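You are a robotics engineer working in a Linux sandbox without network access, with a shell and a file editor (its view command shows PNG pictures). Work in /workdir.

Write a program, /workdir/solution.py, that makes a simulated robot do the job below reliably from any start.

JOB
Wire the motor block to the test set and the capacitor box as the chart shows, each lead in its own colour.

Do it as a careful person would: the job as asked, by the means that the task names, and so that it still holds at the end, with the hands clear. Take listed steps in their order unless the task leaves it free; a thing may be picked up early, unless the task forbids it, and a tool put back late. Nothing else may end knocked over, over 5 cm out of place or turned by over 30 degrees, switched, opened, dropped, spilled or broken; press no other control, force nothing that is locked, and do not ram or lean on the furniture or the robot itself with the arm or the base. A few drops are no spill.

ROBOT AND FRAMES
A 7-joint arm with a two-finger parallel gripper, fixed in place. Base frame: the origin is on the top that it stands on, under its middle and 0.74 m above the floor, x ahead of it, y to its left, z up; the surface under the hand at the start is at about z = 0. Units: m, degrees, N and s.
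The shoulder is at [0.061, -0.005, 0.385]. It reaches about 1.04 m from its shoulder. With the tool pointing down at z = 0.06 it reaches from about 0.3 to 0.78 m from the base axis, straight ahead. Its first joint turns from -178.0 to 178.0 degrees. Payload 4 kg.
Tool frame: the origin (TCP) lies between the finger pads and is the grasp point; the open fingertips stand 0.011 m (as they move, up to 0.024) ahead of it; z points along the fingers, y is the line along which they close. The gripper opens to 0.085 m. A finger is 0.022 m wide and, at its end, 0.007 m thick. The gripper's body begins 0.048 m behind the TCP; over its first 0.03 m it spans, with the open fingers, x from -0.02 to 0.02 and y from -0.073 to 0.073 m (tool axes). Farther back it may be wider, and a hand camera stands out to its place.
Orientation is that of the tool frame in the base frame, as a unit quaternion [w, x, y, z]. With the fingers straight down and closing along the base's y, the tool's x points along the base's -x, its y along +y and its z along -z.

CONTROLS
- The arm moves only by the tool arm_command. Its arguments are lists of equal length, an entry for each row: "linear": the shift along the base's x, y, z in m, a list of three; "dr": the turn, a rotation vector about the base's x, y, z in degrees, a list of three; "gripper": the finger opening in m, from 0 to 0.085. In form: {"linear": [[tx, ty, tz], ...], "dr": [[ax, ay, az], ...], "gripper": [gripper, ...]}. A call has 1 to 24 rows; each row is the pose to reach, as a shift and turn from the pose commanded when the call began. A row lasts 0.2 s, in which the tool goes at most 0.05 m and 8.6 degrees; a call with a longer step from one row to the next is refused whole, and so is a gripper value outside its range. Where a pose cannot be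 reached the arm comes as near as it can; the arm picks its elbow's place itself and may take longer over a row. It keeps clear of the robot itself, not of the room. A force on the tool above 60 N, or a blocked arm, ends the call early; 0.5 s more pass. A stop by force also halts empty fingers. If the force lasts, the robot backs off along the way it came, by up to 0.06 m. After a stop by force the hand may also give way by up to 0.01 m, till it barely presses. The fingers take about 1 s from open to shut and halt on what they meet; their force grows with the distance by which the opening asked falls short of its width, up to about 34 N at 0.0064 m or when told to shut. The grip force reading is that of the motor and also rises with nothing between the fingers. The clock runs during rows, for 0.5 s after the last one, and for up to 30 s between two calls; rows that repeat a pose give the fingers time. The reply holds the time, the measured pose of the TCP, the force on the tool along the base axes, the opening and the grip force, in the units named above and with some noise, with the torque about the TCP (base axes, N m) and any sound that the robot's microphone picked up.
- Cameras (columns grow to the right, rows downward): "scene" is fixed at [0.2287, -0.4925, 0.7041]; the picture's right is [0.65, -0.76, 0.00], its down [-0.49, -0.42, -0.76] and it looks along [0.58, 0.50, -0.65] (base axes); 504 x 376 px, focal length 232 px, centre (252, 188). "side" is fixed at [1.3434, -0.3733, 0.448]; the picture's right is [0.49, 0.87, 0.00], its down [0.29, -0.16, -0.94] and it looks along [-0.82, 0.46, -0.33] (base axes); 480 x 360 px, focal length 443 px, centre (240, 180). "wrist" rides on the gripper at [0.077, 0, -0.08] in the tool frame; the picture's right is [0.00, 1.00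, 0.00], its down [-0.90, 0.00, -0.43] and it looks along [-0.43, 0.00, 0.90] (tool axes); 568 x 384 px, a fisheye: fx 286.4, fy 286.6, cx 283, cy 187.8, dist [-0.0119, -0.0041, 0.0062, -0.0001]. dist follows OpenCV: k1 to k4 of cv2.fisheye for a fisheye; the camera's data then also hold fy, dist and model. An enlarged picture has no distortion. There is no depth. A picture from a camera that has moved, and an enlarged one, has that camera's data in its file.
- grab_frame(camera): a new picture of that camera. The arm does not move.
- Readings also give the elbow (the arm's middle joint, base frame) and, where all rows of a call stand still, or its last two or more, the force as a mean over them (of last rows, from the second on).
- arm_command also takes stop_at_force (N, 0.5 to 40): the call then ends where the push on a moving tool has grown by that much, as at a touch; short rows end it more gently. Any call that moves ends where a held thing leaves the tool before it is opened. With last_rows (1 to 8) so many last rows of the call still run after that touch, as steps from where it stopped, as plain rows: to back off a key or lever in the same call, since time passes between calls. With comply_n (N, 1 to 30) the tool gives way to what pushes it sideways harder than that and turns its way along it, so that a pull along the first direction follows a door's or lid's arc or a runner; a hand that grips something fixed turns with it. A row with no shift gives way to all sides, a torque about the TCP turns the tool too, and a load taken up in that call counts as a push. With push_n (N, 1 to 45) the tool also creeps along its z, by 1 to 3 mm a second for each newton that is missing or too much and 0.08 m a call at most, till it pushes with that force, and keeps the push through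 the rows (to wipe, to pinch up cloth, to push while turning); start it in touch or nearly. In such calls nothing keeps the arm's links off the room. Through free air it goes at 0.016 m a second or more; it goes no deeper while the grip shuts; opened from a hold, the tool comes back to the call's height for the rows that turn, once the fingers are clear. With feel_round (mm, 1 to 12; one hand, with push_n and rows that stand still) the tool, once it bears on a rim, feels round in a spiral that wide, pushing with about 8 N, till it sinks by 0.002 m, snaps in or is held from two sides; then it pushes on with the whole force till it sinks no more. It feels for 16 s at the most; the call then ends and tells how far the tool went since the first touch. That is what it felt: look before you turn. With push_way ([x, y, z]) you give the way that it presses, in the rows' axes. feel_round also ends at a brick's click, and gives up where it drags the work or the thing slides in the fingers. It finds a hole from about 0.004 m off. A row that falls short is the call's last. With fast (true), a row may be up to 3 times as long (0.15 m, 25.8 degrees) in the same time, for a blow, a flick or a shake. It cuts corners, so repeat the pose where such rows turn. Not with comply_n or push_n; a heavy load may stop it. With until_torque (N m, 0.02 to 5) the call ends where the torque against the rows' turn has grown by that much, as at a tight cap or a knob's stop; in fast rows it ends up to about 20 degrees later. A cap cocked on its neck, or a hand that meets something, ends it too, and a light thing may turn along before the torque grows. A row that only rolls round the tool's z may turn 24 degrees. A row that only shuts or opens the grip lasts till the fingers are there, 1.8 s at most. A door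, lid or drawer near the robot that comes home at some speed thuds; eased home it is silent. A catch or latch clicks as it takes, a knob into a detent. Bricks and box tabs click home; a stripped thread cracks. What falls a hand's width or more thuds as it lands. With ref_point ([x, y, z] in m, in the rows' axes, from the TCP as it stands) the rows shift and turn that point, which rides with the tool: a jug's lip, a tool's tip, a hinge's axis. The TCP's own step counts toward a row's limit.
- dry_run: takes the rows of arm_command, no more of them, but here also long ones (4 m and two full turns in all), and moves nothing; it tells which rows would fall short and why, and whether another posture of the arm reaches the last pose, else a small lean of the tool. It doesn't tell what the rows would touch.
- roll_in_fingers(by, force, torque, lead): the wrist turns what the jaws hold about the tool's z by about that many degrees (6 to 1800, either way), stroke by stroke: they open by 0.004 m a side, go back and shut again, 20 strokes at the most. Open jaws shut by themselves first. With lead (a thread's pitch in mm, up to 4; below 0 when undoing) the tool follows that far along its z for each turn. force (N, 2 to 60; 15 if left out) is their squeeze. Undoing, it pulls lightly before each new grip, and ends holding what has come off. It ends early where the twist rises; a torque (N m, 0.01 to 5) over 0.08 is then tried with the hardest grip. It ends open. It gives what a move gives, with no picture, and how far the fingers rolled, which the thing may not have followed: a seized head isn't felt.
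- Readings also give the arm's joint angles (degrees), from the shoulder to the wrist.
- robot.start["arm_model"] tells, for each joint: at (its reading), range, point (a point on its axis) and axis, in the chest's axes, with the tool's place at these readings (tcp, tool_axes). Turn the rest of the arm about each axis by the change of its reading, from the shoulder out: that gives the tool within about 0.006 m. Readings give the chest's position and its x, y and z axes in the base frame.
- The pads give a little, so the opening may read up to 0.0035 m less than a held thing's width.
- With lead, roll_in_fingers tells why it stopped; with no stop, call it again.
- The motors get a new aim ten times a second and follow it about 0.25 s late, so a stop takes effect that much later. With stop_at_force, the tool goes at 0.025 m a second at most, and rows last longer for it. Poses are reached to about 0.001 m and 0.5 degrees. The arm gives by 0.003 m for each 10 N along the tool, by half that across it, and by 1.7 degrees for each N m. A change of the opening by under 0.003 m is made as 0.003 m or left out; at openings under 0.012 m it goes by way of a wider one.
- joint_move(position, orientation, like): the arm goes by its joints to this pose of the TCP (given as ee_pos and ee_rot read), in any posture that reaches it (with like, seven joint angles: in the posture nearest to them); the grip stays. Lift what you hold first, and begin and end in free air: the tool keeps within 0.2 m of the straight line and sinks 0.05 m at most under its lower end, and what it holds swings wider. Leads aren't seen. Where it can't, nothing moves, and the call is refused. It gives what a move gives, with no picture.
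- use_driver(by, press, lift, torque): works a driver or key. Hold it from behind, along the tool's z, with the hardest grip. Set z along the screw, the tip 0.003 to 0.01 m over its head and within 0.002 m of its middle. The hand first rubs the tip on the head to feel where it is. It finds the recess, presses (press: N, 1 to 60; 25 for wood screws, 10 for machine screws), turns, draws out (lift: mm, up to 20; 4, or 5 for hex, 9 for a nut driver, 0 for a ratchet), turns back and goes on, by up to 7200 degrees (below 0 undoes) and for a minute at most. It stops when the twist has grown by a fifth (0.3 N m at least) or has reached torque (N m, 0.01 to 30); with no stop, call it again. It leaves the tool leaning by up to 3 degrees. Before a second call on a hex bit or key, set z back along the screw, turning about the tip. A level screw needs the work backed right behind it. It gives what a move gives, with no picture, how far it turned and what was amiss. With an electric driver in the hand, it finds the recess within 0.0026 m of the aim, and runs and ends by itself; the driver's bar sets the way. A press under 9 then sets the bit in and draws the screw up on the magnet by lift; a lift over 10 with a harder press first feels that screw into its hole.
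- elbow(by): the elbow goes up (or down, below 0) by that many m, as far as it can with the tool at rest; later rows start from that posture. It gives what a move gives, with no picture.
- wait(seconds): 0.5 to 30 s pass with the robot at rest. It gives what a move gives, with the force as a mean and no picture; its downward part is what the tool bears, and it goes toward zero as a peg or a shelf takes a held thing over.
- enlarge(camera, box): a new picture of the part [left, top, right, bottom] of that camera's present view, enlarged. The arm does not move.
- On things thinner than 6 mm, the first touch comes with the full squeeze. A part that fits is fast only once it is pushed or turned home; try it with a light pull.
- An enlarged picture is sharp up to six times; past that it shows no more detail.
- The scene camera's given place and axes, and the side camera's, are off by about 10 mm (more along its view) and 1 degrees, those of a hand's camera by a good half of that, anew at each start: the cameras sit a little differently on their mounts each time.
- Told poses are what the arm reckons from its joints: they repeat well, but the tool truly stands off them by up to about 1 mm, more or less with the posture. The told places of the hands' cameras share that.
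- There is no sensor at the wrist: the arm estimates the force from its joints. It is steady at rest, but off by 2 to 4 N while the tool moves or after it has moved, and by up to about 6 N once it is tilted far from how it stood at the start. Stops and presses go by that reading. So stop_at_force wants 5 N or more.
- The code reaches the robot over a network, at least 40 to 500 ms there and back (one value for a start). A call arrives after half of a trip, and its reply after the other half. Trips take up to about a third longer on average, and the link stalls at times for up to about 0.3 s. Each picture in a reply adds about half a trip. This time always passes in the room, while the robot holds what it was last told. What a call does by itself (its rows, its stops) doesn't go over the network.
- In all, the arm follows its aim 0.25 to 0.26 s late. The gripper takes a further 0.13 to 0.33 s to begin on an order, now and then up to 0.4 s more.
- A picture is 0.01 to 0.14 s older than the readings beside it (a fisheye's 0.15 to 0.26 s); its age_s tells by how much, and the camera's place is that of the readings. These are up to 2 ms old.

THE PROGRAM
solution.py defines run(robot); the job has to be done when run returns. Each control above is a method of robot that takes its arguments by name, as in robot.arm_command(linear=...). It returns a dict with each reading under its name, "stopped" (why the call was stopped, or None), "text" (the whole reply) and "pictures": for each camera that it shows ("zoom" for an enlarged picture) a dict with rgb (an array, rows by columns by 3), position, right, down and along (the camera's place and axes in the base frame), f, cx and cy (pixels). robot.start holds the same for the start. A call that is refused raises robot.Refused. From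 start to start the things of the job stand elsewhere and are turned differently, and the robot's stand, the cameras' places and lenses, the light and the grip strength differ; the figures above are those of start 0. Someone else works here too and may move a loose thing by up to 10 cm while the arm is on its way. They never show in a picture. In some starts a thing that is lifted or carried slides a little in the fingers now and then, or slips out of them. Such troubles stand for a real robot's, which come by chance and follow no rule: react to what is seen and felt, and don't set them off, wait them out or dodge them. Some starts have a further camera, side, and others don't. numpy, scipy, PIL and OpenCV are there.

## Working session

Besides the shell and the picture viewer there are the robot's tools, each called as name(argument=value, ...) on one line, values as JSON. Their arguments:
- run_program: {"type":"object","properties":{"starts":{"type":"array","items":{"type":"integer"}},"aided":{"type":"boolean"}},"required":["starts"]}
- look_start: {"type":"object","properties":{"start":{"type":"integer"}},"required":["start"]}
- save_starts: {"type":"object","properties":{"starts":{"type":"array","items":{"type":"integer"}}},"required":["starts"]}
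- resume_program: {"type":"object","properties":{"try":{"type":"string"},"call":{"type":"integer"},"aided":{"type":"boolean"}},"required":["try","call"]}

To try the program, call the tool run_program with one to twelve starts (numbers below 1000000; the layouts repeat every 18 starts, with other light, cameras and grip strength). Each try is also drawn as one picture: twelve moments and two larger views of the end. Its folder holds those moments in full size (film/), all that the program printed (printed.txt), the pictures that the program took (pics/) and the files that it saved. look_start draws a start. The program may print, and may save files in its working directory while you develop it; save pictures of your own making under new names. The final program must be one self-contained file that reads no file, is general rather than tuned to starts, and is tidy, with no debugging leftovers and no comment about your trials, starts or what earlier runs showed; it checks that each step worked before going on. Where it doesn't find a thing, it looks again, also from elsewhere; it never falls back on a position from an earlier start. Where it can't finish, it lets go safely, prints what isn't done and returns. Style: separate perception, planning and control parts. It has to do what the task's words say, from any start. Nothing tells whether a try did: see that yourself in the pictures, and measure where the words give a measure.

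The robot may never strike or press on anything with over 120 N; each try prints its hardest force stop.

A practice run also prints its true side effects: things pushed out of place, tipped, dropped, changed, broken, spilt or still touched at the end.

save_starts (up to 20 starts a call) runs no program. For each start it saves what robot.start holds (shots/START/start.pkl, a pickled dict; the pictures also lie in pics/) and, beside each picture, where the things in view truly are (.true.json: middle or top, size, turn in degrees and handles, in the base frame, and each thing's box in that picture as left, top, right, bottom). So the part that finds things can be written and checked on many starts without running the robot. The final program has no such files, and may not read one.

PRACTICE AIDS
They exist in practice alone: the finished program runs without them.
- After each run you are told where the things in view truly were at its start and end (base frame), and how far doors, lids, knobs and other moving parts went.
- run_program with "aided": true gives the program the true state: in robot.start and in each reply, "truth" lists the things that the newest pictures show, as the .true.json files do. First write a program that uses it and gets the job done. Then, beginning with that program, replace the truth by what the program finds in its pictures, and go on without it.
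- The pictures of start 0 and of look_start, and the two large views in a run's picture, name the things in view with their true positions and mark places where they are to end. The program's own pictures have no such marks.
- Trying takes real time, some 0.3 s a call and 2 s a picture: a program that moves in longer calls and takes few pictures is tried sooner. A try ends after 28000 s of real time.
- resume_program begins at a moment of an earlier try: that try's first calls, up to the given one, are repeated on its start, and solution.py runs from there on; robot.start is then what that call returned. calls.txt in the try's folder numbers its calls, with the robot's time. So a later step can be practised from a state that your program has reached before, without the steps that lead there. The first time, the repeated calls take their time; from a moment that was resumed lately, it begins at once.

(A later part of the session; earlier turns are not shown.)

```bash
cd /workdir && cat src/70_job.py
```

```text
# ======================================================================
# Control: handling plugs and cables
# ======================================================================

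TOUCH_FORCE, SNAG_FORCE, FEEL_FORCE, MAX_PUSH = 6.0, 12.0, 12.0, 48.0
ENTERED = 0.0125  # a plug that is less short of home than this has its pin in the socket


class Setback(Exception):
    """A step did not work; the leads have to be looked over again."""


class Hand:
    """The single actions. Each checks its outcome and raises Setback if it failed."""

    def __init__(self, arm, bench):
        self.arm, self.bench = arm, bench
        self.posture = None
        self.taken_from = None
        self.heights = [-0.001]  # how far above their sockets held plugs seemed when they were in them

    def go(self, pose, opening):
        arm = self.arm
        arm.opening = opening
        if not arm.follow(self.bench.route(arm.aim, pose, opening), settle=2):
            if arm.reading["stopped"]:
                self.shed()
            raise Setback("the hand did not get there")

    def shed(self):
        """Frees the hand of a cable: gives that slack, points the fingers down and draws them out."""
        arm, bench = self.arm, self.bench
        note("SNAG", arm.position, arm.force)
        arm.opening = RELEASE_OPENING
        for swing in (0, 40, -40, 0):
            low = bench.place(np.clip(bench.local(arm.position)[0], -0.08, 0.08), 0.12, 0.085)
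            axes = tool_axes(bench.yaw + swing, 20)
            arm.relax()
            arm.move(low, axes, step=0.02, stop_at_force=SNAG_FORCE)
            if arm.move(low - 0.18 * axes[:, 2], axes, step=0.02, stop_at_force=SNAG_FORCE):
                break

    def can_go(self, poses, opening):
        return self.arm.can_follow(self.bench.route(self.arm.aim, poses[0], opening) + poses[1:])

    def unwind(self, pose):
        """Goes to a pose above the bench, and back into the usual posture if the arm has left it."""
        arm, bench = self.arm, self.bench
        arm.opening = WIDE_OPENING
        arrived = arm.follow(bench.route(arm.aim, pose, arm.opening), settle=2)
        if arm.reading["stopped"]:
            self.shed()
            raise Setback("something holds the hand back")
        if not arrived or self.posture is None or np.abs(arm.joints - self.posture).max() > 30:
            arm.repose(*pose, home_posture(np.sign(bench.inward[1])))
            self.go(pose, WIDE_OPENING)
            self.posture = arm.joints
        arm.resync()

    def survey(self, sway):
        """A plan of the whole bench from three places above it; `sway` shifts these."""
        arm, bench, views = self.arm, self.bench, []
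        ahead = bench.right * np.sign(bench.right[0])
        foot = bench.origin - ahead * (bench.origin @ ahead)
        for station, span in ((0.49, (0.33, 0.66)), (0.70, (0.57, 0.98)), (0.28, (0.03, 0.42))):
            pose = viewpoint(foot + (station + sway) * ahead - 0.21 * bench.inward, 0.34, bench.yaw, 102)
            if views:
                self.go(pose, WIDE_OPENING)
            else:
                self.unwind(pose)
            views.append(arm.look([foot + a * ahead - out * bench.inward for a, out in product(span, (-0.03, 0.28))]))
        plan = Plan(views, [foot + a * ahead - out * bench.inward for a, out in product((0, 1.02), (-0.04, 0.33))],
                    BODY_WIDTH / 2)
        plan.labels[bench.out(plan.points) < 0.001] = BARE
        return plan

    def inspect(self, guess, over, axes):
        """Views a plug from a pose over it and from beside that; its pose and a plan of what is round it."""
        arm, bench, views = self.arm, self.bench, []
        beside = max(((over + side * axes[:, 1], axes) for side in (-0.05, 0.05)),
                     key=lambda pose: min(bench.room([pose], WIDE_OPENING), 0.02) + 0.01 * in_reach([pose]))
        self.go(beside, WIDE_OPENING)
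        views.append(arm.look(around(guess.middle, 0.05)))
        arm.opening = 0.04
        arm.move(over, axes, step=0.02, settle=3)
        views.append(arm.look(around(guess.middle, 0.05)))
        plug = plug_in_stereo(views, guess)
        if plug is None:
            raise Setback("the plug is not where it was seen")
        note("inspect", bench.local(plug.front) * 1000, "yaw", wrap(yaw_of(plug.way) - bench.yaw), "pitch", plug.pitch, "roll", np.degrees(plug.axes[2, 1]), plug.score)
        return plug, Plan(views[1:], around(plug.middle, 0.05), plug.middle[2])

    def come_down(self, poses, opening, deeper=0.0):
        """Follows a descent, gently at the last; how far the fingers stayed from its end."""
        arm, (position, axes) = self.arm, poses[-1]
        arm.grip(opening)
        arm.follow(poses[:-1], step=0.015)
        arm.move(position - deeper * UP, axes, step=0.005, settle=1, stop_at_force=TOUCH_FORCE)
        note("  down", (arm.position - position) * 1000, arm.force)
        return np.linalg.norm(arm.position - position)

    def take(self, plug, poses):
        """Comes down on a plug and grips it; its pose in the tool's frame."""
        arm = self.arm
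        if self.come_down(poses, PLUG_OPENING) > 0.003:
            raise Setback("something is in the way of the fingers")
        arm.grip(0.0)
        if abs(arm.gap - BODY_WIDTH) > 0.002:
            arm.grip(PLUG_OPENING)
            raise Setback("the fingers did not shut on the plug alone")
        return squared(in_hand(plug, *arm.pose))

    def let_go(self, opening):
        """Opens the fingers and takes them out from among the leads."""
        arm = self.arm
        arm.grip(opening)
        self.taken_from = None
        arm.follow(way_out(self.bench, *arm.aim, opening), step=0.02, stop_at_force=SNAG_FORCE)
        if arm.reading["stopped"]:
            self.shed()

    def carry(self, poses):
        """Takes what is in the fingers along, stopping if its cable catches."""
        if not self.arm.follow(poses, step=0.02, swing=6, settle=2, stop_at_force=SNAG_FORCE):
            raise Setback("the lead did not come along")

    def line_up(self, held, socket):
        """Looks at the held plug and the socket together; the plug in the tool's frame and its pose when home."""
        arm, bench = self.arm, self.bench
        guess, home = in_room(held, *arm.pose), bench.seated(socket)
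        view = arm.look(around(guess.at(-0.01), 0.038))
        plug = plug_in_fingers(view, guess)
        if plug is None or abs(arm.gap - BODY_WIDTH) > 0.002 or not 32 < level_tilt(in_hand(plug, *arm.pose)) < 62:
            raise Setback("the plug has slipped in the fingers")
        collar = collar_near(view, home.front, bench.inward)
        aside = (collar[0] - home.front) @ home.axes[:, 1] if collar else 0.0
        note("  collar", collar and (collar[0] - home.front) @ bench.frame * 1000)
        home.front = home.front + aside * home.axes[:, 1] + np.median(self.heights) * UP
        return in_hand(plug, *arm.pose), home

    def short_of(self, held, home):
        return (home.front - in_room(held, *self.arm.pose).front) @ self.bench.inward

    def enter(self, held, home):
        """Slides the pin into the socket's mouth, feeling round for it if need be; true if it is in."""
        arm, inward = self.arm, self.bench.inward
        position, axes = pose_for(held, home)
        arm.follow([(position - (PIN_LENGTH + 0.004) * inward, axes)] * 3 + [(position - 0.007 * inward, axes)],
                   step=0.003, settle=2)
        note("enter off", (arm.position - position) @ self.bench.frame * 1000, arm.force)
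        if self.short_of(held, home) > ENTERED:
            arm.relax()
            arm.shift(np.zeros(3), settle=10, push_n=FEEL_FORCE, push_way=inward.tolist(), feel_round=6)
            arm.aim = arm.pose
            note("FELT short", (arm.position - position) @ self.bench.frame * 1000, arm.force)
        return self.short_of(held, home) < ENTERED

    def press_home(self, held, home):
        """Pushes harder step by step, giving way sideways, then eases off; true if the plug snapped in.

        The snap comes just short of the stop, so one more step follows it.
        """
        arm, inward, snapped = self.arm, self.bench.inward, "snap" in self.arm.reading["text"]
        for _ in range(14):
            push, last = -arm.force @ inward, snapped
            if push > MAX_PUSH or self.short_of(held, home) < -0.004:
                break
            aside = arm.force + push * inward
            aside -= np.clip(aside, -2, 2)
            went = arm.shift(0.005 * inward + np.clip(0.0005 * aside, -0.003, 0.003), step=0.004, settle=2)
            snapped |= "snap" in arm.reading["text"]
            if last or not went:
                break
        note("pressed off", (arm.position - pose_for(held, home)[0]) @ self.bench.frame * 1000, "push", push, arm.force, snapped)
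        arm.relax()
        note("  relaxed off", (arm.position - pose_for(held, home)[0]) @ self.bench.frame * 1000, arm.force)
        return snapped

    def plug_in(self, plug, socket, floor):
        """Takes a loose plug and pushes it into its socket; true if it snapped in."""
        arm, bench = self.arm, self.bench
        poses = grip_route(plug, floor=floor)
        held = self.take(plug, poses)
        self.taken_from = poses
        route = carry_route(bench, arm.aim, held, bench.ready(socket))
        if route is None:
            raise Setback("there is no way to the socket")
        self.carry(route)
        for _ in range(2):
            held, home = self.line_up(held, socket)
            if self.enter(held, home):
                break
            arm.shift(-0.015 * bench.inward, step=0.005)
            arm.move(*pose_for(held, bench.ready(socket)), step=0.01, settle=2)
        else:
            raise Setback("the pin did not find its socket")
        snapped = self.press_home(held, home)
        if snapped:
            self.heights.append((in_room(held, *arm.pose).front - bench.sockets[socket])[2])
        self.let_go(RELEASE_OPENING)
        return snapped

    def push_again(self, plug, socket):
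        """Grips a plug that stands in its socket and pushes it home; true if it snapped in."""
        arm, bench, home = self.arm, self.bench, self.bench.seated(socket)
        plug, _ = self.inspect(plug, *regrip_route(bench, plug, socket)[0])
        held = self.take(plug, regrip_route(bench, plug, socket))
        home.front = home.front + (plug.at(PIN_LENGTH / 2) - home.front) * UP
        position, axes = pose_for(held, home)
        arm.move(position - self.short_of(held, home) * bench.inward, axes, step=0.003, swing=3, settle=2)
        snapped = self.press_home(held, home)
        self.let_go(RELEASE_OPENING)
        return snapped

    def drag(self, colour, pinch, route, fussy):
        """Pinches a cable where a close view shows it, and takes it along a route."""
        arm, bench = self.arm, self.bench
        note("pinch", bench.local(pinch.point), "run", pinch.run, "yaw", wrap(pinch.yaw - bench.yaw), "way", wrap(yaw_of(pinch.way) - bench.yaw), pinch.tilt, "to", bench.local(route[-1][0]), wrap(yaw_of(route[-1][1][:, 0]) - bench.yaw))
        self.go(pinch.descent()[0], 0.03)
        close = Plan([arm.look(around(pinch.point, 0.04))], around(pinch.point, 0.04), CABLE_RADIUS)
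        offset = min((cable_spine(close, colour)[0] - pinch.point) * [1, 1, 0], key=np.linalg.norm, default=None)
        if offset is None or np.linalg.norm(offset) > 0.02:
            raise Setback("the cable is not where it was seen")
        pinch.point = pinch.point + offset - (offset @ pinch.way) * pinch.way
        if (fussy and not pinch.is_free(close, colour, spare=0)) or bench.room(pinch.descent(), CABLE_OPENING) < 0.001:
            raise Setback("the cable does not lie free")
        self.come_down(pinch.descent(), CABLE_OPENING, deeper=0.001)
        arm.grip(0.0)
        if not 0.001 < arm.gap < 0.009:
            arm.grip(PLUG_OPENING)
            raise Setback("the fingers missed the cable")
        self.carry(route)
        self.let_go(CABLE_OPENING)

    def give_up(self):
        """Lays down whatever is in the fingers, a plug where it was taken from, and lifts the hand."""
        arm, bench = self.arm, self.bench
        arm.relax()
        if arm.opening == 0.0 and arm.gap > 0.001:
            position, axes = arm.aim
            if self.taken_from:
                clear = position - max(0.0, 0.1 - bench.out(position)) * bench.inward
                arm.follow([(clear, axes), *bench.route((clear, axes), self.taken_from[0], PLUG_OPENING)],
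                           step=0.02, swing=6, stop_at_force=SNAG_FORCE)
            arm.shift(min(0.0, 0.005 - (arm.position + arm.axes @ HEEL)[2]) * UP, step=0.02, stop_at_force=TOUCH_FORCE)
        self.let_go(max(arm.opening, RELEASE_OPENING))


# ======================================================================
# Control: the job
# ======================================================================

HOME_TOLERANCE = 0.0035
MAX_ROUNDS, MAX_PUSHES = 70, 5


class Wirer:
    """Deals with one end at a time, looking the whole bench over before each."""

    def __init__(self, arm, bench):
        self.hand, self.bench = Hand(arm, bench), bench
        self.effort, self.misses, self.pushes = Counter(), Counter(), Counter()
        self.snapped, self.home = set(), set()
        self.pinched = []

    def take_stock(self, plan):
        """Notes which sockets hold a plug and which of these are home; the other plugs by socket.

        A plug is home if it looks so, and has snapped in or withstood a second push.
        """
        bench = self.bench
        plugs = {socket: plug_in_socket(plan.views, bench.seated(socket)) for socket in range(len(bench.sockets))}
        bench.filled = {socket for socket, plug in plugs.items() if plug}
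        deep = {socket for socket in bench.filled
                if (bench.sockets[socket] - plugs[socket].front) @ bench.inward < HOME_TOLERANCE}
        note("stock", {k: (round(float((bench.sockets[k] - plugs[k].front) @ bench.inward * 1000), 1), round(float(plugs[k].score), 2)) for k in sorted(bench.filled)})
        self.snapped &= bench.filled
        self.home = {socket for socket in deep if socket in self.snapped or self.pushes[socket]}
        return {socket: plugs[socket] for socket in bench.filled - self.home if self.pushes[socket] < MAX_PUSHES}

    def serve(self, plan, end):
        """Plugs an end in if it can be taken as it lies, else draws it into the open; false if neither can be tried."""
        hand, bench, socket = self.hand, self.bench, end.socket
        self.effort[socket] += 1
        fussy = self.effort[socket] < 5 or self.effort[socket] % 2 == 0
        note("serve", COLOURS[end.plug.colour], socket, bool(end.seen), bench.local(end.plug.front), round(wrap(yaw_of(end.plug.way) - bench.yaw)))
        if (end.seen and self.misses[socket] < 2 and can_plug(bench, end.plug, socket, ROOMY)
                and hand.can_go(whole_route(bench, end.plug, socket), PLUG_OPENING)):
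            self.misses[socket] += 1
            plug, close = hand.inspect(end.plug, *grip_route(end.plug)[0])
            blocked, hemmed = clutter(close, plug)
            note("  blocked, hemmed", blocked, hemmed)
            if not (blocked and fussy) and can_plug(bench, plug, socket, TIGHT):
                self.pushes[socket] = 0
                if hand.plug_in(plug, socket, floor=0.0045 if hemmed else 0.002):
                    self.snapped.add(socket)
                return True
        self.misses[socket] = 0
        kinds = [LAY, HAUL] if end.seen and self.effort[socket] % 4 else [HAUL, LAY]
        for pinch, route in drags(bench, plan, end, kinds, self.pinched, fussy):
            if hand.can_go(pinch.descent() + route, CABLE_OPENING):
                self.pinched.append(pinch.point)
                hand.drag(end.plug.colour, pinch, route, fussy)
                return True
        note("NO DRAG")
        return False

    def step(self, number):
        """Looks the bench over and does the next thing; false when nothing is left to do."""
        plan = self.hand.survey(0.015 * (number % 3 - 1))
        unsure = self.take_stock(plan)
        if number >= MAX_ROUNDS:
            return False
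        ends = [] if unsure else ends_in_order(self.bench, plan, self.effort, self.misses)
        note_plan(plan, self, ends, number)
        if unsure:
            socket = min(unsure)
            self.pushes[socket] += 1
            if self.hand.push_again(unsure[socket], socket):
                self.snapped.add(socket)
        for end in ends:
            if self.serve(plan, end):
                break
        return bool(unsure) or len(self.bench.filled) < len(self.bench.sockets)

    def wire(self):
        for number in range(MAX_ROUNDS + 3):
            try:
                if not self.step(number):
                    break
            except Setback as setback:
                note("SETBACK", setback)
                self.hand.give_up()
        missing = [f"socket {socket + 1} ({COLOURS[colour]})" for socket, colour in enumerate(self.bench.wanted)
                   if socket not in self.home]
        if missing:
            raise Unfinished("no plug is home in " + ", ".join(missing))


def run(robot):
    arm = Arm(robot)
    try:
        bench = Bench(locate_sockets(arm))
        bench.wanted = study_chart(arm, bench)
        Wirer(arm, bench).wire()
        print("All ten plugs are home.")
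    except Unfinished as reason:
        print(f"Not done: {reason}.")
```

```bash
cd /workdir && cat src/10_geometry.py src/15_colours.py src/20_sockets.py src/25_chart.py
```

```text
from collections import Counter
from dataclasses import dataclass
from functools import lru_cache
from itertools import combinations, islice, product

import cv2
import numpy as np
from scipy import ndimage
from scipy.optimize import least_squares
from scipy.sparse.csgraph import dijkstra
from scipy.spatial import ConvexHull, cKDTree
from scipy.spatial.transform import Rotation

# ======================================================================
# Geometry
# ======================================================================

UP = np.array([0.0, 0.0, 1.0])


def unit(v):
    v = np.asarray(v, float)
    return v / np.linalg.norm(v, axis=-1, keepdims=True)


def heading(yaw):
    """The level unit vector at this many degrees from the base's x."""
    return np.array([np.cos(np.radians(yaw)), np.sin(np.radians(yaw)), 0.0])


def yaw_of(v):
    return float(np.degrees(np.arctan2(v[1], v[0])))


def wrap(angle):
    return (angle + 180.0) % 360.0 - 180.0


def turn(vector):
    """The matrix of a rotation vector in degrees."""
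    return Rotation.from_rotvec(vector, degrees=True).as_matrix()


def turn_between(old, new):
    return Rotation.from_matrix(new @ old.T).as_rotvec(degrees=True)


def tool_axes(yaw, tilt, lean=0.0):
    """Fingers tilted from straight down toward the heading, then leant about it.

    The camera is on the heading's side. A positive lean takes the wrist to the right.
    """
    ahead, t = heading(yaw), np.radians(tilt)
    z = np.sin(t) * ahead - np.cos(t) * UP
    x = np.cos(t) * ahead + np.sin(t) * UP
    return turn(ahead * lean) @ np.column_stack([x, np.cross(z, x), z])


def in_steps(poses, step, swing):
    """Poses (position, axes) filled in so that none is over `step` or `swing` degrees from the last."""
    dense = poses[:1]
    for (position, axes), (goal, goal_axes) in zip(poses, poses[1:]):
        shift, twist = goal - position, turn_between(axes, goal_axes)
        count = int(max(np.linalg.norm(shift) / step, np.linalg.norm(twist) / swing)) + 1
        dense += [(position + shift * f, turn(twist * f) @ axes) for f in np.arange(1, count + 1) / count]
    return dense


def fit_circle(points):
    """Centre, radius and residuals of the circle through plane points."""
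    mean = points.mean(0)
    p = points - mean
    (a, b, c), *_ = np.linalg.lstsq(np.c_[2 * p, np.ones(len(p))], (p ** 2).sum(1), rcond=None)
    radius = np.sqrt(c + a * a + b * b)
    return mean + [a, b], radius, np.hypot(p[:, 0] - a, p[:, 1] - b) - radius


class View:
    """A picture with its camera. `mount` corrects the told place: a shift and a turn."""

    def __init__(self, picture, mount=np.zeros(6), white=np.ones(3)):
        self.picture, self.white = picture, white
        self.rgb = picture["rgb"]
        told = np.column_stack([picture["right"], picture["down"], picture["along"]])
        self.position = np.asarray(picture["position"]) + told @ mount[:3]
        self.axes = told @ turn(mount[3:])
        self.focal = np.array([picture["f"], picture.get("fy", picture["f"])])
        self.centre = np.array([picture["cx"], picture["cy"]]) - 0.5
        self.fisheye = picture["dist"] if picture.get("model") == "fisheye" else None
        self.size = np.array(self.rgb.shape[1::-1])

    def _stretch(self, angle):
        return np.polyval([*self.fisheye[::-1], 1.0], angle ** 2)

    def pixels(self, points):
        local = (np.asarray(points) - self.position) @ self.axes
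        if self.fisheye is None:
            plane = local[..., :2] / np.maximum(local[..., 2:], 1e-6)
        else:
            off = np.maximum(np.linalg.norm(local[..., :2], axis=-1, keepdims=True), 1e-12)
            angle = np.arctan2(off, local[..., 2:])
            plane = local[..., :2] / off * angle * self._stretch(np.minimum(angle, 1.3))
        return plane * self.focal + self.centre

    def rays(self, pixels):
        plane = (np.asarray(pixels, float) - self.centre) / self.focal
        if self.fisheye is not None:
            off = np.maximum(np.linalg.norm(plane, axis=-1, keepdims=True), 1e-12)
            angle = off
            for _ in range(4):
                angle = off / self._stretch(angle)
            plane = plane / off * np.tan(angle)
        return unit(np.concatenate([plane, np.ones_like(plane[..., :1])], -1) @ self.axes.T)

    def on_plane(self, pixels, point, normal):
        rays = self.rays(pixels)
        return self.position + rays * (((point - self.position) @ normal) / (rays @ normal))[..., None]

    def shows(self, points, margin=0):
        pixels = self.pixels(points)
        return np.all((pixels >= margin) & (pixels <= self.size - 1 - margin), axis=-1)

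    def sample(self, points, image=None):
        """The picture's values at a two-dimensional array of points in space."""
        image = self.rgb if image is None else image
        pixels = np.clip(self.pixels(points), -1e4, 1e4).astype(np.float32)
        return cv2.remap(image.astype(np.float32), pixels[..., 0], pixels[..., 1],
                         cv2.INTER_LINEAR, borderMode=cv2.BORDER_REPLICATE)

    def grey(self, blur=0.8):
        return cv2.GaussianBlur(self.rgb.astype(np.float32).mean(2), (0, 0), blur)


# ======================================================================
# Perception: colours
# ======================================================================

COLOURS = ("red", "brown", "yellow", "green", "blue")
HUES = np.exp(1j * np.radians([1, 18, 47, 132, 221]))
BARE, UNSEEN = -1, -2


def white_of(rgb):
    """The colour cast, from the light and nearly neutral parts of a picture."""
    pixels = rgb.reshape(-1, 3).astype(float)
    pixels = pixels[(pixels.max(1) < 250) & (pixels.min(1) >= 0.72 * pixels.max(1))]
    white = np.median(pixels[pixels[:, 1] >= np.percentile(pixels[:, 1], 60)], axis=0) + 1
    return white / white.mean()


def chroma_of(view):
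    """Each pixel's hue and colourfulness as a complex number, and its brightness."""
    rgb = cv2.GaussianBlur(view.rgb / view.white, (0, 0), 0.6)
    return rgb @ np.exp(2j * np.pi * np.arange(3) / 3), rgb.max(2)


@lru_cache(maxsize=4)
def labels_of(view):
    """Each pixel's lead colour, or BARE. Blurred edges take the hue of what they border."""
    chroma, brightness = chroma_of(view)
    saturation = np.abs(chroma) / (brightness + 20)
    core = ndimage.gaussian_filter(chroma * saturation ** 2, 1.2)
    labels = np.argmax((core[..., None] / HUES).real, axis=-1)
    labels[saturation < 0.27] = BARE
    for colour in range(len(COLOURS)):
        own = labels == colour
        full = own & (np.abs(chroma) > 0.42 * ndimage.maximum_filter(np.abs(chroma) * own, 7))
        labels[own & ~ndimage.binary_opening(full, np.ones((2, 2)))] = BARE
    return labels


# ======================================================================
# Perception: sockets and chart
# ======================================================================

COLLAR_RADIUS = 0.008
BOXES = ([0, 1, 2, 3], [4, 5, 6, 7], [8, 9])


def steepest(profiles):
    """For each row, the fractional index and the size of its largest value."""
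    rows = np.arange(len(profiles))
    k = profiles[:, 1:-1].argmax(1) + 1
    before, peak, after = profiles[rows, k - 1], profiles[rows, k], profiles[rows, k + 1]
    return k + np.clip(0.5 * (before - after) / np.minimum(before - 2 * peak + after, -1e-9), -1, 1), peak


def trace_collar(view, grey, centre, radius, inward, span=0.3):
    """Fits a socket's round collar on an upright face, from a close guess.

    Gives its centre and radius, or None where there is no clean circle.
    """
    basis = np.array([np.cross(inward, UP), UP])
    angles = np.linspace(0, 2 * np.pi, 72, endpoint=False)
    spokes = np.c_[np.cos(angles), np.sin(angles)]
    for width in (span, 0.2):
        steps = radius * np.linspace(1 - width, 1 + width, 41)
        values = view.sample(centre + (spokes[:, None] * steps[:, None]) @ basis, grey)
        contrast = np.median(values[:, -1] - values[:, 0])
        if abs(contrast) < 12:
            return None
        index, _ = steepest(np.sign(contrast) * ndimage.gaussian_filter1d(values, 2.0, axis=1, order=1))
        edge = spokes * np.interp(index, np.arange(len(steps)), steps)[:, None]
        good = np.ones(len(edge), bool)
        for _ in range(5):
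            shift, fitted, _ = fit_circle(edge[good])
            misses = np.abs(np.linalg.norm(edge - shift, axis=1) - fitted)
            good = misses < max(2.5 * np.median(misses), 0.01 * fitted)
        centre, radius = centre + shift @ basis, fitted
    return (centre, radius) if np.percentile(misses, 70) < 0.035 * radius else None


def collar_near(view, socket, inward):
    """The collar of a known socket in a steep view, as (centre, radius) on its face, or None."""
    grey = view.grey()
    for rise in (0.0, 0.003, -0.003, 0.006, -0.006):
        collar = trace_collar(view, grey, socket + rise * UP, COLLAR_RADIUS, inward)
        if collar and abs(collar[1] / COLLAR_RADIUS - 1) < 0.08:
            return collar
    return None


def find_collars(view, point, inward):
    """All even discs with a dark hole, as (centre, radius) on the upright plane through point."""
    grey = view.grey()
    basis = np.array([np.cross(inward, UP), UP])
    angles = np.linspace(0, 2 * np.pi, 24, endpoint=False)
    spokes = np.c_[np.cos(angles), np.sin(angles)] @ basis
    found = []
    for level in np.geomspace(30, 200, 18):
        contours, _ = cv2.findContours((grey > level).astype(np.uint8), cv2.RETR_LIST, cv2.CHAIN_APPROX_NONE)
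        for contour in contours:
            if not 28 < len(contour) < 500:
                continue
            outline = (view.on_plane(contour[:, 0], point, inward) - point) @ basis.T
            middle, radius, misses = fit_circle(outline)
            if misses.std() > 0.11 * radius or np.linalg.norm(outline.mean(0) - middle) > 0.2 * radius:
                continue
            centre = point + middle @ basis
            if any(np.linalg.norm(centre - c) < r and radius < 1.4 * r for c, r in found):
                continue
            collar = trace_collar(view, grey, centre, radius, inward)
            if collar is None:
                continue
            centre, radius = collar
            hole, disc, face = view.sample(centre + radius * np.array([0.08, 0.68, 1.35])[:, None, None] * spokes, grey)
            contrast = abs(disc.mean() - face.mean())
            if max(disc.std(), face.std()) < 0.25 * contrast and hole.mean() < max(disc.mean(), face.mean()) - 0.4 * contrast:
                found = [(c, r) for c, r in found if np.linalg.norm(centre - c) > radius] + [collar]
    return found


def socket_row(collars, inward):
    """The largest level row of like collars, from left to right."""
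    best = []
    for centre, radius in collars:
        row = []
        for c, r in collars:
            level = abs(c[2] - centre[2]) < radius + 0.03 * np.linalg.norm(c - centre)
            if level and 0.8 < r / radius < 1.25 and all(np.linalg.norm(c - d) > 2 * r for d, _ in row):
                row.append((c, r))
        best = max(best, row, key=len)
    return sorted(best, key=lambda collar: collar[0] @ np.cross(inward, UP))


def adjust(sightings, sockets):
    """Solves for the hand camera's mount and the sockets' places together.

    A sighting is a picture with a dict from socket number to pixel. The sockets lie near one level line.
    """
    def off_rays(picture, mount, points, pixels):
        view = View(picture, mount)
        off = np.cross(points - view.position, view.rays(pixels))
        off /= np.linalg.norm(points.mean(0) - picture["position"])
        return np.r_[(off - off.mean(0)).ravel() / 0.0004, off.mean(0) / 0.002]

    def misses(values):
        mount, places = values[:6], values[6:].reshape(-1, 3)
        rows = [mount[:3] / 0.01, mount[3:], (places - sockets).ravel() / 0.05]
        rows += [off_rays(picture, mount, places[list(seen)], list(seen.values())) for picture, seen in sightings]
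        rows.append(np.cross(places - places.mean(0), unit((places[-1] - places[0]) * [1, 1, 0])).ravel() / 0.001)
        return np.concatenate(rows)

    scale = np.r_[[0.001] * 3, [0.2] * 3, [0.001] * sockets.size]
    fit = least_squares(misses, np.r_[np.zeros(6), sockets.ravel()], x_scale=scale, loss="soft_l1", max_nfev=30)
    note("adjust", fit.cost, fit.x[:6], "\n", fit.x[6:].reshape(-1, 3).T)
    return fit.x[:6], fit.x[6:].reshape(-1, 3)


def read_chart(view):
    """The colours of the chart's row of ten dots from left to right, or None."""
    labels, dots = labels_of(view), []
    spokes = np.array([heading(angle)[:2] for angle in range(0, 360, 15)])
    for colour in range(len(COLOURS)):
        depth = ndimage.gaussian_filter(ndimage.distance_transform_edt(labels == colour), 0.8)
        peaks, count = ndimage.label((depth == ndimage.maximum_filter(depth, 9)) & (depth > 2) & (depth < 15))
        for spot in np.rint(ndimage.center_of_mass(peaks > 0, peaks, range(1, count + 1))).astype(int):
            radius = depth[tuple(spot)]
            ring = ndimage.map_coordinates(labels, (spot + (1.6 * radius + 2) * spokes).T, order=0, cval=UNSEEN)
            if np.mean(ring == BARE) > 0.82:
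                dots.append((spot[1], spot[0], radius, colour))
    dots, rows = np.array(sorted(dots)), []
    for first, last in combinations(dots, 2):
        along = unit(last[:2] - first[:2])
        offsets = dots[:, :2] - first[:2]
        row = dots[(np.abs(offsets @ [-along[1], along[0]]) < 0.8 * dots[:, 2])
                   & (dots[:, 0] >= first[0]) & (dots[:, 0] <= last[0])]
        if along[0] > 0.7 and sorted(row[:, 3]) == sorted(2 * list(range(len(COLOURS)))):
            rows.append(row)
    return max(rows, key=lambda row: row[:, 2].sum())[:, 3].astype(int).tolist() if rows else None
```

```bash
cd /workdir && cat src/30_leads.py src/50_arm.py src/60_setup.py
```

```text
# ======================================================================
# Perception: leads and plugs
# ======================================================================

PIN_LENGTH, BODY_LENGTH, BODY_WIDTH, BODY_ROUNDING = 0.016, 0.030, 0.013, 0.003
BOOT_LENGTH, BOOT_RADII, CABLE_RADIUS, CABLE_LENGTH = 0.011, (0.0041, 0.0029), 0.002, 0.46


@dataclass
class Plug:
    """`front` is where the pin leaves the body; the first axis runs along the pin."""
    colour: int
    front: np.ndarray
    axes: np.ndarray
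    score: float = 1.0

    @property
    def way(self):
        return self.axes[:, 0]

    @property
    def middle(self):
        return self.at(-BODY_LENGTH / 2)

    @property
    def pitch(self):
        return float(np.degrees(np.arcsin(self.way[2])))

    def at(self, along):
        return self.front + np.multiply.outer(along, self.way)


class Plan:
    """The lead colours on a level patch, as seen from above; a cell is a millimetre."""
    CELL = 0.001

    def __init__(self, views, corners, height):
        self.views = views
        self.origin = np.r_[np.min(corners, axis=0)[:2], height]
        shape = np.ceil(np.ptp(corners, axis=0)[:2] / self.CELL).astype(int)
        self.points = self.point(np.moveaxis(np.indices(shape), 0, -1))
        self.labels, nearest = np.full(shape, UNSEEN), np.full(shape, np.inf)
        for view in views:
            distance = np.linalg.norm(self.points - view.position, axis=-1)
            better = view.shows(self.points) & (distance < nearest)
            columns, rows = np.rint(view.pixels(self.points[better])).astype(int).T
            self.labels[better], nearest[better] = labels_of(view)[rows, columns], distance[better]

    def point(self, cells):
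        return self.origin + self.CELL * np.asarray(cells) @ np.eye(2, 3)

    def near(self, point, reach):
        return Plan(self.views, around(point, reach), self.origin[2])

    def space_for(self, colour):
        """Each cell's distance from the other leads."""
        return ndimage.distance_transform_edt((self.labels < 0) | (self.labels == colour)) * self.CELL

    def read(self, points, layer=None, outside=UNSEEN):
        layer = self.labels if layer is None else layer
        cells = np.moveaxis((np.asarray(points) - self.origin)[..., :2] / self.CELL, -1, 0)
        return ndimage.map_coordinates(layer, cells, order=0, cval=outside)


def patch(along, aside):
    """All pairs of two lists of millimetres, as level offsets."""
    return np.array([[a, b, 0.0] for a in along for b in aside]) / 1000


def find_plugs(plan, colour, least=0.55):
    """Plugs of one colour, best first: a full body, free flanks, a boot behind and none in front."""
    own = plan.labels == colour
    value = np.where(own, 1.0, np.where(plan.labels == BARE, 0.0, 0.4))
    parts = [(patch(range(-13, 14, 2), (-5, -2, 2, 5)), 1.0), (patch(range(-12, 13, 3), (-8.5, 8.5)), -0.5),
             (patch((-18, -21, -24, -27), (-1, 1)), 0.3), (patch((17.5, 20, 23), (-4, -1, 1, 4)), -0.3),
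             (patch((-18, -21), (-6, 6)), -0.15)]
    offsets = np.vstack([points for points, _ in parts])
    weights = np.concatenate([np.full(len(points), weight / len(points)) for points, weight in parts])
    centres = plan.points[ndimage.uniform_filter(value, 11) > 0.72]
    frames = turn(np.outer(np.arange(0, 360, 4), UP))
    scores = np.array([plan.read(centres[:, None] + offsets @ axes.T, value, 0.4) @ weights - 0.3 for axes in frames])
    plugs = []
    while scores.size and scores.max() > least:
        best, cell = np.unravel_index(scores.argmax(), scores.shape)
        near = np.linalg.norm(centres - centres[cell], axis=1) < 0.012
        alike = frames[:, :, 0] @ frames[best, :, 0] > 0.9
        turns, cells = np.nonzero((scores > scores.max() - 0.04) & near & alike[:, None])
        axes = turn(yaw_of(frames[turns, :, 0].mean(0)) * UP)
        plugs.append(Plug(colour, centres[cells].mean(0) + BODY_LENGTH / 2 * axes[:, 0], axes, scores.max()))
        scores[:, np.all(np.abs((centres - centres[cell]) @ axes) < [0.025, 0.010, 1], axis=1)] = 0
    return plugs


def plug_shape():
    """Surface points of a plug's body and of its boot, each convex, in the plug's axes."""
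    lat, lon = np.meshgrid(np.radians(np.arange(-82.5, 90, 15)), np.radians(np.arange(7.5, 360, 15)))
    ball = np.stack([np.sin(lat), np.cos(lat) * np.cos(lon), np.cos(lat) * np.sin(lon)], -1).reshape(-1, 3)
    core = np.array([BODY_LENGTH, BODY_WIDTH, BODY_WIDTH]) / 2 - BODY_ROUNDING
    ring = np.c_[np.zeros(len(lon)), np.cos(lon[:, 0]), np.sin(lon[:, 0])]
    return (np.sign(ball) * core + BODY_ROUNDING * ball - [BODY_LENGTH / 2, 0, 0],
            np.vstack([ring * BOOT_RADII[0] - [BODY_LENGTH, 0, 0],
                       ring * BOOT_RADII[1] - [BODY_LENGTH + BOOT_LENGTH, 0, 0]]))


def plug_outline(view, plug, gripped=False):
    """Evenly spaced points of a plug's outline (in its axes), with their outward normals in the picture.

    The flanks of a gripped plug are left out, as the pads take on its colour.
    """
    points, normals = [], []
    for is_boot, shape in enumerate(plug_shape()):
        pixels = view.pixels(plug.front + shape @ plug.axes.T)
        hull = ConvexHull(pixels).vertices
        sides = pixels[np.roll(hull, -1)] - pixels[hull]
        run = np.r_[0, np.cumsum(np.linalg.norm(sides, axis=1))]
        place = np.interp(np.linspace(0, run[-1], 36 if is_boot else 100, endpoint=False), run, np.arange(len(run)))
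        side, share = place.astype(int), place[:, None] % 1
        point = shape[hull[side]] * (1 - share) + shape[np.roll(hull, -1)[side]] * share
        if is_boot:
            free = np.abs(point[:, 0] + BODY_LENGTH + BOOT_LENGTH / 2) < BOOT_LENGTH / 2 - 0.0015
        else:
            across = unit(np.cross(plug.way, plug.front - view.position)) @ plug.axes
            free = (point[:, 0] > -BODY_LENGTH / 2) | (np.abs(point @ across) > BOOT_RADII[0] + 0.0007)
            if gripped:
                free &= np.abs(point[:, 0] + BODY_LENGTH / 2) > BODY_LENGTH / 2 - 0.0012
        points.append(point[free])
        normals.append(unit(sides[side][free] @ [[0, -1], [1, 0]]))
    return np.vstack(points), np.vstack(normals)


def plug_edges(view, tint, plug, reach, gripped):
    """Seeks the colour's edge across a plug's expected outline; the points, normals and pixels found."""
    points, normals = plug_outline(view, plug, gripped)
    scale = view.focal[0] / ((plug.middle - view.position) @ view.axes[:, 2])
    steps = np.arange(-reach * scale - 2, reach * scale + 2, 0.5)
    expected = view.pixels(plug.front + points @ plug.axes.T)
    probes = (expected[:, None] + steps[:, None] * normals[:, None]).astype(np.float32)
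    values = cv2.remap(tint, probes[..., 0], probes[..., 1], cv2.INTER_LINEAR, borderMode=cv2.BORDER_REPLICATE)
    falls = -ndimage.gaussian_filter1d(values, 1.5, axis=1, order=1, mode="nearest")
    beyond = np.c_[values[:, 6:], np.repeat(values[:, -1:], 6, axis=1)]
    index, size = steepest(falls * (beyond < 0.45 * values.max(1, keepdims=True)))
    found = size > max(0.02 * np.median(values.max(1)), 0.5)
    pixels = expected + np.interp(index, np.arange(len(steps)), steps)[:, None] * normals
    return points[found], normals[found] / scale, pixels[found], len(points)


def fit_plug(views, guess, slack, gripped=False):
    """Fits the plug's outline in the views. `slack` tells how far the guess may be off, along and
    about each of its axes. The score is the share of the outline that was found in place."""
    tints = []
    for view in views:
        chroma = chroma_of(view)[0] / HUES[guess.colour]
        tints.append(np.maximum(chroma.real - 2.5 * np.maximum(np.abs(chroma.imag) - 8, 0), 0).astype(np.float32))

    def posed(change):
        axes = guess.axes @ turn(change[3:])
        return Plug(guess.colour, guess.middle + guess.axes @ change[:3] + BODY_LENGTH / 2 * axes[:, 0], axes)

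    def misses(change):
        plug = posed(change)
        return np.concatenate([((view.pixels(plug.front + points @ plug.axes.T) - pixels) * normals).sum(1)
                               for view, (points, normals, pixels, _) in zip(views, edges)])

    change = np.zeros(6)
    for reach in (0.004, 0.002, 0.001, 0.0006):
        edges = [plug_edges(view, tint, posed(change), reach, gripped) for view, tint in zip(views, tints)]
        change = least_squares(lambda c: np.r_[np.arctan(misses(c) * 4 / reach) * 2, c / slack], change,
                               x_scale=[0.001] * 3 + [2.0] * 3, max_nfev=15).x
    plug = posed(change)
    plug.score = np.sum(np.abs(misses(change)) < 0.0004) / sum(count for *_, count in edges)
    return plug


def nearest_plug(view, guess, within):
    """The plug of the guess's colour that a close view shows next to it, or None."""
    plan = Plan([view], around(guess.middle, within + 0.035), guess.middle[2])
    plugs = [plug for plug in find_plugs(plan, guess.colour, least=0.45)
             if np.linalg.norm(plug.middle - guess.middle) < within]
    return plugs[0] if plugs else None


def plug_in_stereo(views, guess):
    """The full pose of a plug from two close views, or None."""
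    plugs = [nearest_plug(view, guess, 0.03) for view in views]
    if plugs[-1] is None:
        return None
    rough = plugs[-1]
    if plugs[0] is not None:
        first, second = (plug.middle - view.position for plug, view in zip(plugs, views))
        shares, *_ = np.linalg.lstsq(np.c_[first, -second], views[1].position - views[0].position, rcond=None)
        rough.front = rough.front + second * (np.clip(shares[1], 0.7, 1.05) - 1)
    plug = fit_plug(views, rough, np.array([0.005, 0.005, 0.01, 20, 20, 8]))
    return plug if plug.score > 0.5 else None


def plug_in_fingers(view, guess):
    """The pose of a gripped plug, or None. It keeps the guess's pitch unless it has clearly turned."""
    rough = nearest_plug(view, guess, 0.015)
    guesses = [guess] + ([Plug(guess.colour, rough.front, guess.axes)] if rough else [])
    kept = max((fit_plug([view], plug, np.array([0.005, 0.001, 0.005, 0.01, 0.01, 2]), True) for plug in guesses),
               key=lambda plug: plug.score)
    turned = fit_plug([view], kept, np.array([0.005, 0.001, 0.005, 0.01, 10, 2]), True)
    for plug in (kept, turned): note("  fit", (plug.middle - guess.middle) @ guess.axes * 1000, "pitch", plug.pitch - guess.pitch, plug.score)
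    plug = turned if abs(turned.pitch - kept.pitch) > (6 if turned.score > kept.score + 0.04 else 11) else kept
    return plug if plug.score > 0.65 else None


def plug_in_socket(views, seated):
    """The plug that stands in a socket, home or not, or None. `seated` is its pose when home."""
    view = min(views, key=lambda view: np.linalg.norm(view.position - seated.middle))
    plan = Plan([view], around(seated.middle, 0.05), seated.front[2])
    plan.labels[(plan.points - seated.front) @ seated.way > 0] = BARE
    for plug in find_plugs(plan, seated.colour, least=0.4):
        short, aside, _ = (seated.front - plug.front) @ seated.axes
        if plug.way @ seated.way > 0.9 and abs(short) < PIN_LENGTH and abs(aside) < 0.006:
            plug = fit_plug([view], plug, np.array([0.005, 0.003, 1e-5, 20, 0.01, 5]))
            if plug.score > 0.6 and (seated.front - plug.front) @ seated.way > -0.003:
                return plug
    return None


def cable_spine(plan, colour):
    """Points a few millimetres apart along the middle of a lead, and its direction (either way) at each."""
    cloud = plan.points[plan.labels == colour]
    tree, taken, points, ways = cKDTree(cloud), np.zeros(len(cloud), bool), [], []
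    for index, seed in enumerate(cloud):
        if taken[index]:
            continue
        middle = cloud[tree.query_ball_point(seed, 0.008)].mean(0)
        piece = cloud[tree.query_ball_point(middle, 0.012)]
        taken[tree.query_ball_point(middle, 0.005)] = True
        if len(piece) > 25:
            points.append(middle)
            ways.append(np.linalg.svd(piece - piece.mean(0), full_matrices=False)[2][0])
    return np.reshape(points, (-1, 3)), np.reshape(ways, (-1, 3))


def run_from(source, points):
    """How far each point of a spine is from the source, along the lead and across its hidden parts."""
    nodes = np.vstack([source, points])
    gaps = np.linalg.norm((nodes[:, None] - nodes)[..., :2], axis=-1) + 1e-6
    allowed = gaps < 0.04
    allowed[0] = gaps[0] < gaps[0, 1:].min() + 0.005
    return dijkstra((gaps + 2 * np.maximum(gaps - 0.02, 0)) * allowed, indices=0)[1:]


# ======================================================================
# Control: the arm and its camera
# ======================================================================

CAMERA_IN_TOOL = np.array([0.077, 0.0, -0.08])
CAMERA_SLANT = 25.5
MAX_ROWS = 24


class Arm:
    """Moves through absolute poses and takes calibrated pictures.

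    The arm is springy, so the commanded pose (`aim`) is kept apart from the measured one.
    """

    def __init__(self, robot):
        self.robot = robot
        self.reading = robot.start
        self.aim = self.pose
        self.opening = WIDE_OPENING
        self.mount, self.white = np.zeros(6), np.ones(3)
        self.lens = robot.start["pictures"]["wrist"]
        self.perch = np.array([self.lens[axis] for axis in ("right", "down", "along")]) @ self.axes

    @property
    def position(self):
        return np.array(self.reading["ee_pos"])

    @property
    def axes(self):
        return Rotation.from_quat(np.roll(self.reading["ee_rot"], -1)).as_matrix()

    @property
    def pose(self):
        return self.position, self.axes

    @property
    def joints(self):
        return np.array(self.reading["joint angles"])

    @property
    def gap(self):
        return self.reading["finger_gap"]

    @property
    def force(self):
        return np.array(self.reading.get("mean force", self.reading["ft_force"]))

    def _rows(self, poses):
        position, axes = self.aim
        return dict(linear=[(p - position).tolist() for p, _ in poses],
                    dr=[turn_between(axes, a).tolist() for _, a in poses],
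                    gripper=[float(self.opening)] * len(poses))

    def follow(self, poses, step=0.04, swing=8.0, settle=0, **options):
        """Goes through poses (position, axes) in straight pieces; true if nothing ended it early."""
        dense = in_steps([self.aim, *poses], step, swing)
        dense = dense[1:] + dense[-1:] * settle
        for first in range(0, len(dense), MAX_ROWS):
            batch = dense[first:first + MAX_ROWS]
            self.reading = self.robot.arm_command(**self._rows(batch), **options)
            if self.reading["stopped"] or "out of reach" in self.reading["text"]:
                self.aim = self.pose
                return False
            self.aim = batch[-1]
        return True

    def can_follow(self, poses):
        return "fall short" not in self.robot.dry_run(**self._rows(poses))["text"]

    def move(self, position, axes, **options):
        return self.follow([(np.asarray(position, float), axes)], **options)

    def shift(self, by, **options):
        return self.move(self.aim[0] + by, self.aim[1], **options)

    def grip(self, opening):
        self.opening = opening
        self.shift(np.zeros(3), settle=2)

    def relax(self):
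        """Takes the aim back to where the tool is, so that it no longer presses."""
        self.move(*self.pose, step=0.015, settle=1)

    def resync(self):
        """At rest in free air the tool is at its aim; this corrects the record of it after stops."""
        if np.linalg.norm(self.position - self.aim[0]) > 0.001 or np.linalg.norm(turn_between(self.axes, self.aim[1])) > 0.6:
            note("resync", (self.position - self.aim[0]) * 1000, turn_between(self.axes, self.aim[1]))
            self.aim = self.pose

    def repose(self, position, axes, like):
        """Goes by the joints into the posture nearest to `like`; true if it did."""
        try:
            self.reading = self.robot.joint_move(
                position=[float(v) for v in position], like=[float(v) for v in like],
                orientation=np.roll(Rotation.from_matrix(axes).as_quat(), 1).tolist())
        except self.robot.Refused:
            return False
        arrived = not self.reading["stopped"] and np.linalg.norm(self.position - position) < 0.005
        self.aim = (np.asarray(position, float), axes) if arrived else self.pose
        return arrived

    def _view(self, picture):
        """The camera's place is reckoned from the tool's, so that hand and eye agree."""
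        return View({**picture, "position": self.position + self.axes @ CAMERA_IN_TOOL}, self.mount, self.white)

    def camera(self):
        """The hand camera where it now stands, with no new picture."""
        right, down, along = self.perch @ self.axes.T
        return self._view({**self.lens, "right": right, "down": down, "along": along})

    def look(self, points):
        """A picture from the hand, enlarged about these points."""
        camera = self.camera()
        pixels = np.clip(camera.pixels(points), 8, camera.size - 9)
        box = [int(v) for v in np.r_[pixels.min(0) - 6, pixels.max(0) + 6]]
        return self._view(self.robot.enlarge(camera="wrist", box=box)["pictures"]["zoom"])


def viewpoint(target, distance, yaw, elevation, spin=0.0):
    """The tool's pose that aims the hand camera at a target from so many degrees above it."""
    sight = np.cos(np.radians(elevation)) * heading(yaw) - np.sin(np.radians(elevation)) * UP
    axes = turn(sight * spin) @ tool_axes(yaw, 90 - elevation + CAMERA_SLANT)
    return target - distance * sight - axes @ CAMERA_IN_TOOL, axes


def around(points, reach):
    """The points, each spread by this much along all three axes."""
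    return (np.atleast_2d(points)[:, None] + reach * np.vstack([np.eye(3), -np.eye(3)])).reshape(-1, 3)


# ======================================================================
# Control: getting to know the bench
# ======================================================================

class Unfinished(Exception):
    """The job cannot go on."""


def home_posture(side):
    """Joint angles with the elbow out to the open side and the wrist far from its limits."""
    return np.array([-52, 42, -25, 85, -15, 80, 130]) * [side, 1, side, 1, side, 1, side]


def scout_sockets(arm, side, back):
    """Looks to one side of the base from high up; the ten sockets roughly and their sightings, or None."""
    inward, yaw = np.array([0.0, side, 0.0]), 90.0 * side
    arm.shift(UP * max(0.0, 0.42 - arm.position[2]), step=0.04)
    station, axes = np.array([0.47, -side * back, 0.42]), tool_axes(yaw, 40)
    if not (arm.repose(station, axes, home_posture(side)) or arm.move(station, axes)):
        return None
    arm.move(station - 0.11 * UP, tool_axes(yaw, 55), settle=2)
    eye = arm.camera().position
    views = [arm.look(around(eye + 0.28 * inward + [along, 0, -0.37], 0.13)) for along in (-0.27, -0.09, 0.09, 0.27)]
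    found = [find_collars(view, eye + 0.3 * inward, inward) for view in views]
    row = socket_row(sum(found, []), inward)
    note("scout", len(row))
    if len(row) != 10:
        return None
    sightings = [(view.picture, {number: view.pixels(centre) for centre, _ in collars
                                 for number, (place, radius) in enumerate(row)
                                 if np.linalg.norm(centre - place) < radius / 2})
                 for view, collars in zip(views, found)]
    scale = COLLAR_RADIUS / np.mean([radius for _, radius in row])
    return np.array([eye + (centre - eye) * scale for centre, _ in row]), [pair for pair in sightings if pair[1]]


def survey_sockets(arm, side, sockets, sightings):
    """Views the boxes from several angles, which fixes the sockets and calibrates the camera."""
    inward, yaw = np.array([0.0, side, 0.0]), 90.0 * side
    far, middle, near = sorted(BOXES, key=lambda box: -sockets[box[0], 0])
    for box, swing, elevation, spin in [
            (near, 0, 68, 0), (near, 0, 42, 0), (middle, 0, 38, 0), (middle, 0, 55, 30), (middle, 0, 68, 0),
            (middle, 0, 55, -30), (middle, -35, 45, 0), (far, -25, 42, 0), (far, -20, 68, 0)]:
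        target = sockets[box].mean(0)
        arm.move(*viewpoint(target, 0.25, yaw + side * swing, elevation, spin), settle=2)
        view = arm.look(around(sockets[box], 0.035))
        row = np.array([centre for centre, _ in socket_row(find_collars(view, target, inward), inward)])
        seen = {int(np.linalg.norm(sockets - centre, axis=1).argmin()): view.pixels(centre) for centre in row}
        note("view", box, list(seen))
        if set(box) <= set(seen):
            sightings.append((view.picture, seen))
    if any(sum(number in seen for _, seen in sightings) < 2 for number in range(len(sockets))):
        return None
    arm.mount, sockets = adjust(sightings, sockets)
    return sockets


def locate_sockets(arm):
    """The ten sockets from left to right. The side that the scene camera faces is tried first."""
    first = 1.0 if arm.robot.start["pictures"]["scene"]["along"][1] > 0 else -1.0
    for side, back in [(first, 0.2), (first, 0.1), (first, 0.3), (-first, 0.2), (-first, 0.1), (-first, 0.3)]:
        scouted = scout_sockets(arm, side, back)
        sockets = survey_sockets(arm, side, *scouted) if scouted else None
        if sockets is not None:
            return sockets
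    raise Unfinished("the ten sockets were not found")


def study_chart(arm, bench):
    """Looks round behind the boxes for the chart; the colour that it gives each socket."""
    for along, swing, distance in [(0.42, -22, 0.5), (0.42, -30, 0.42), (0.55, -40, 0.55), (0.28, -10, 0.48),
                                   (0.0, 0, 0.5), (-0.3, 20, 0.5), (-0.5, 35, 0.55)]:
        target = bench.place(along, -0.2, 0.1)
        pose = viewpoint(target, distance, bench.yaw + swing, 30)
        if bench.room([pose], arm.opening) < 0.02:
            continue
        arm.follow(bench.route(arm.aim, pose, arm.opening), settle=2)
        view = arm.look(around(target + 0.04 * UP, 0.24))
        arm.white = view.white = white_of(view.rgb)
        colours = read_chart(view)
        if colours:
            return colours
    raise Unfinished("the chart could not be read")
```

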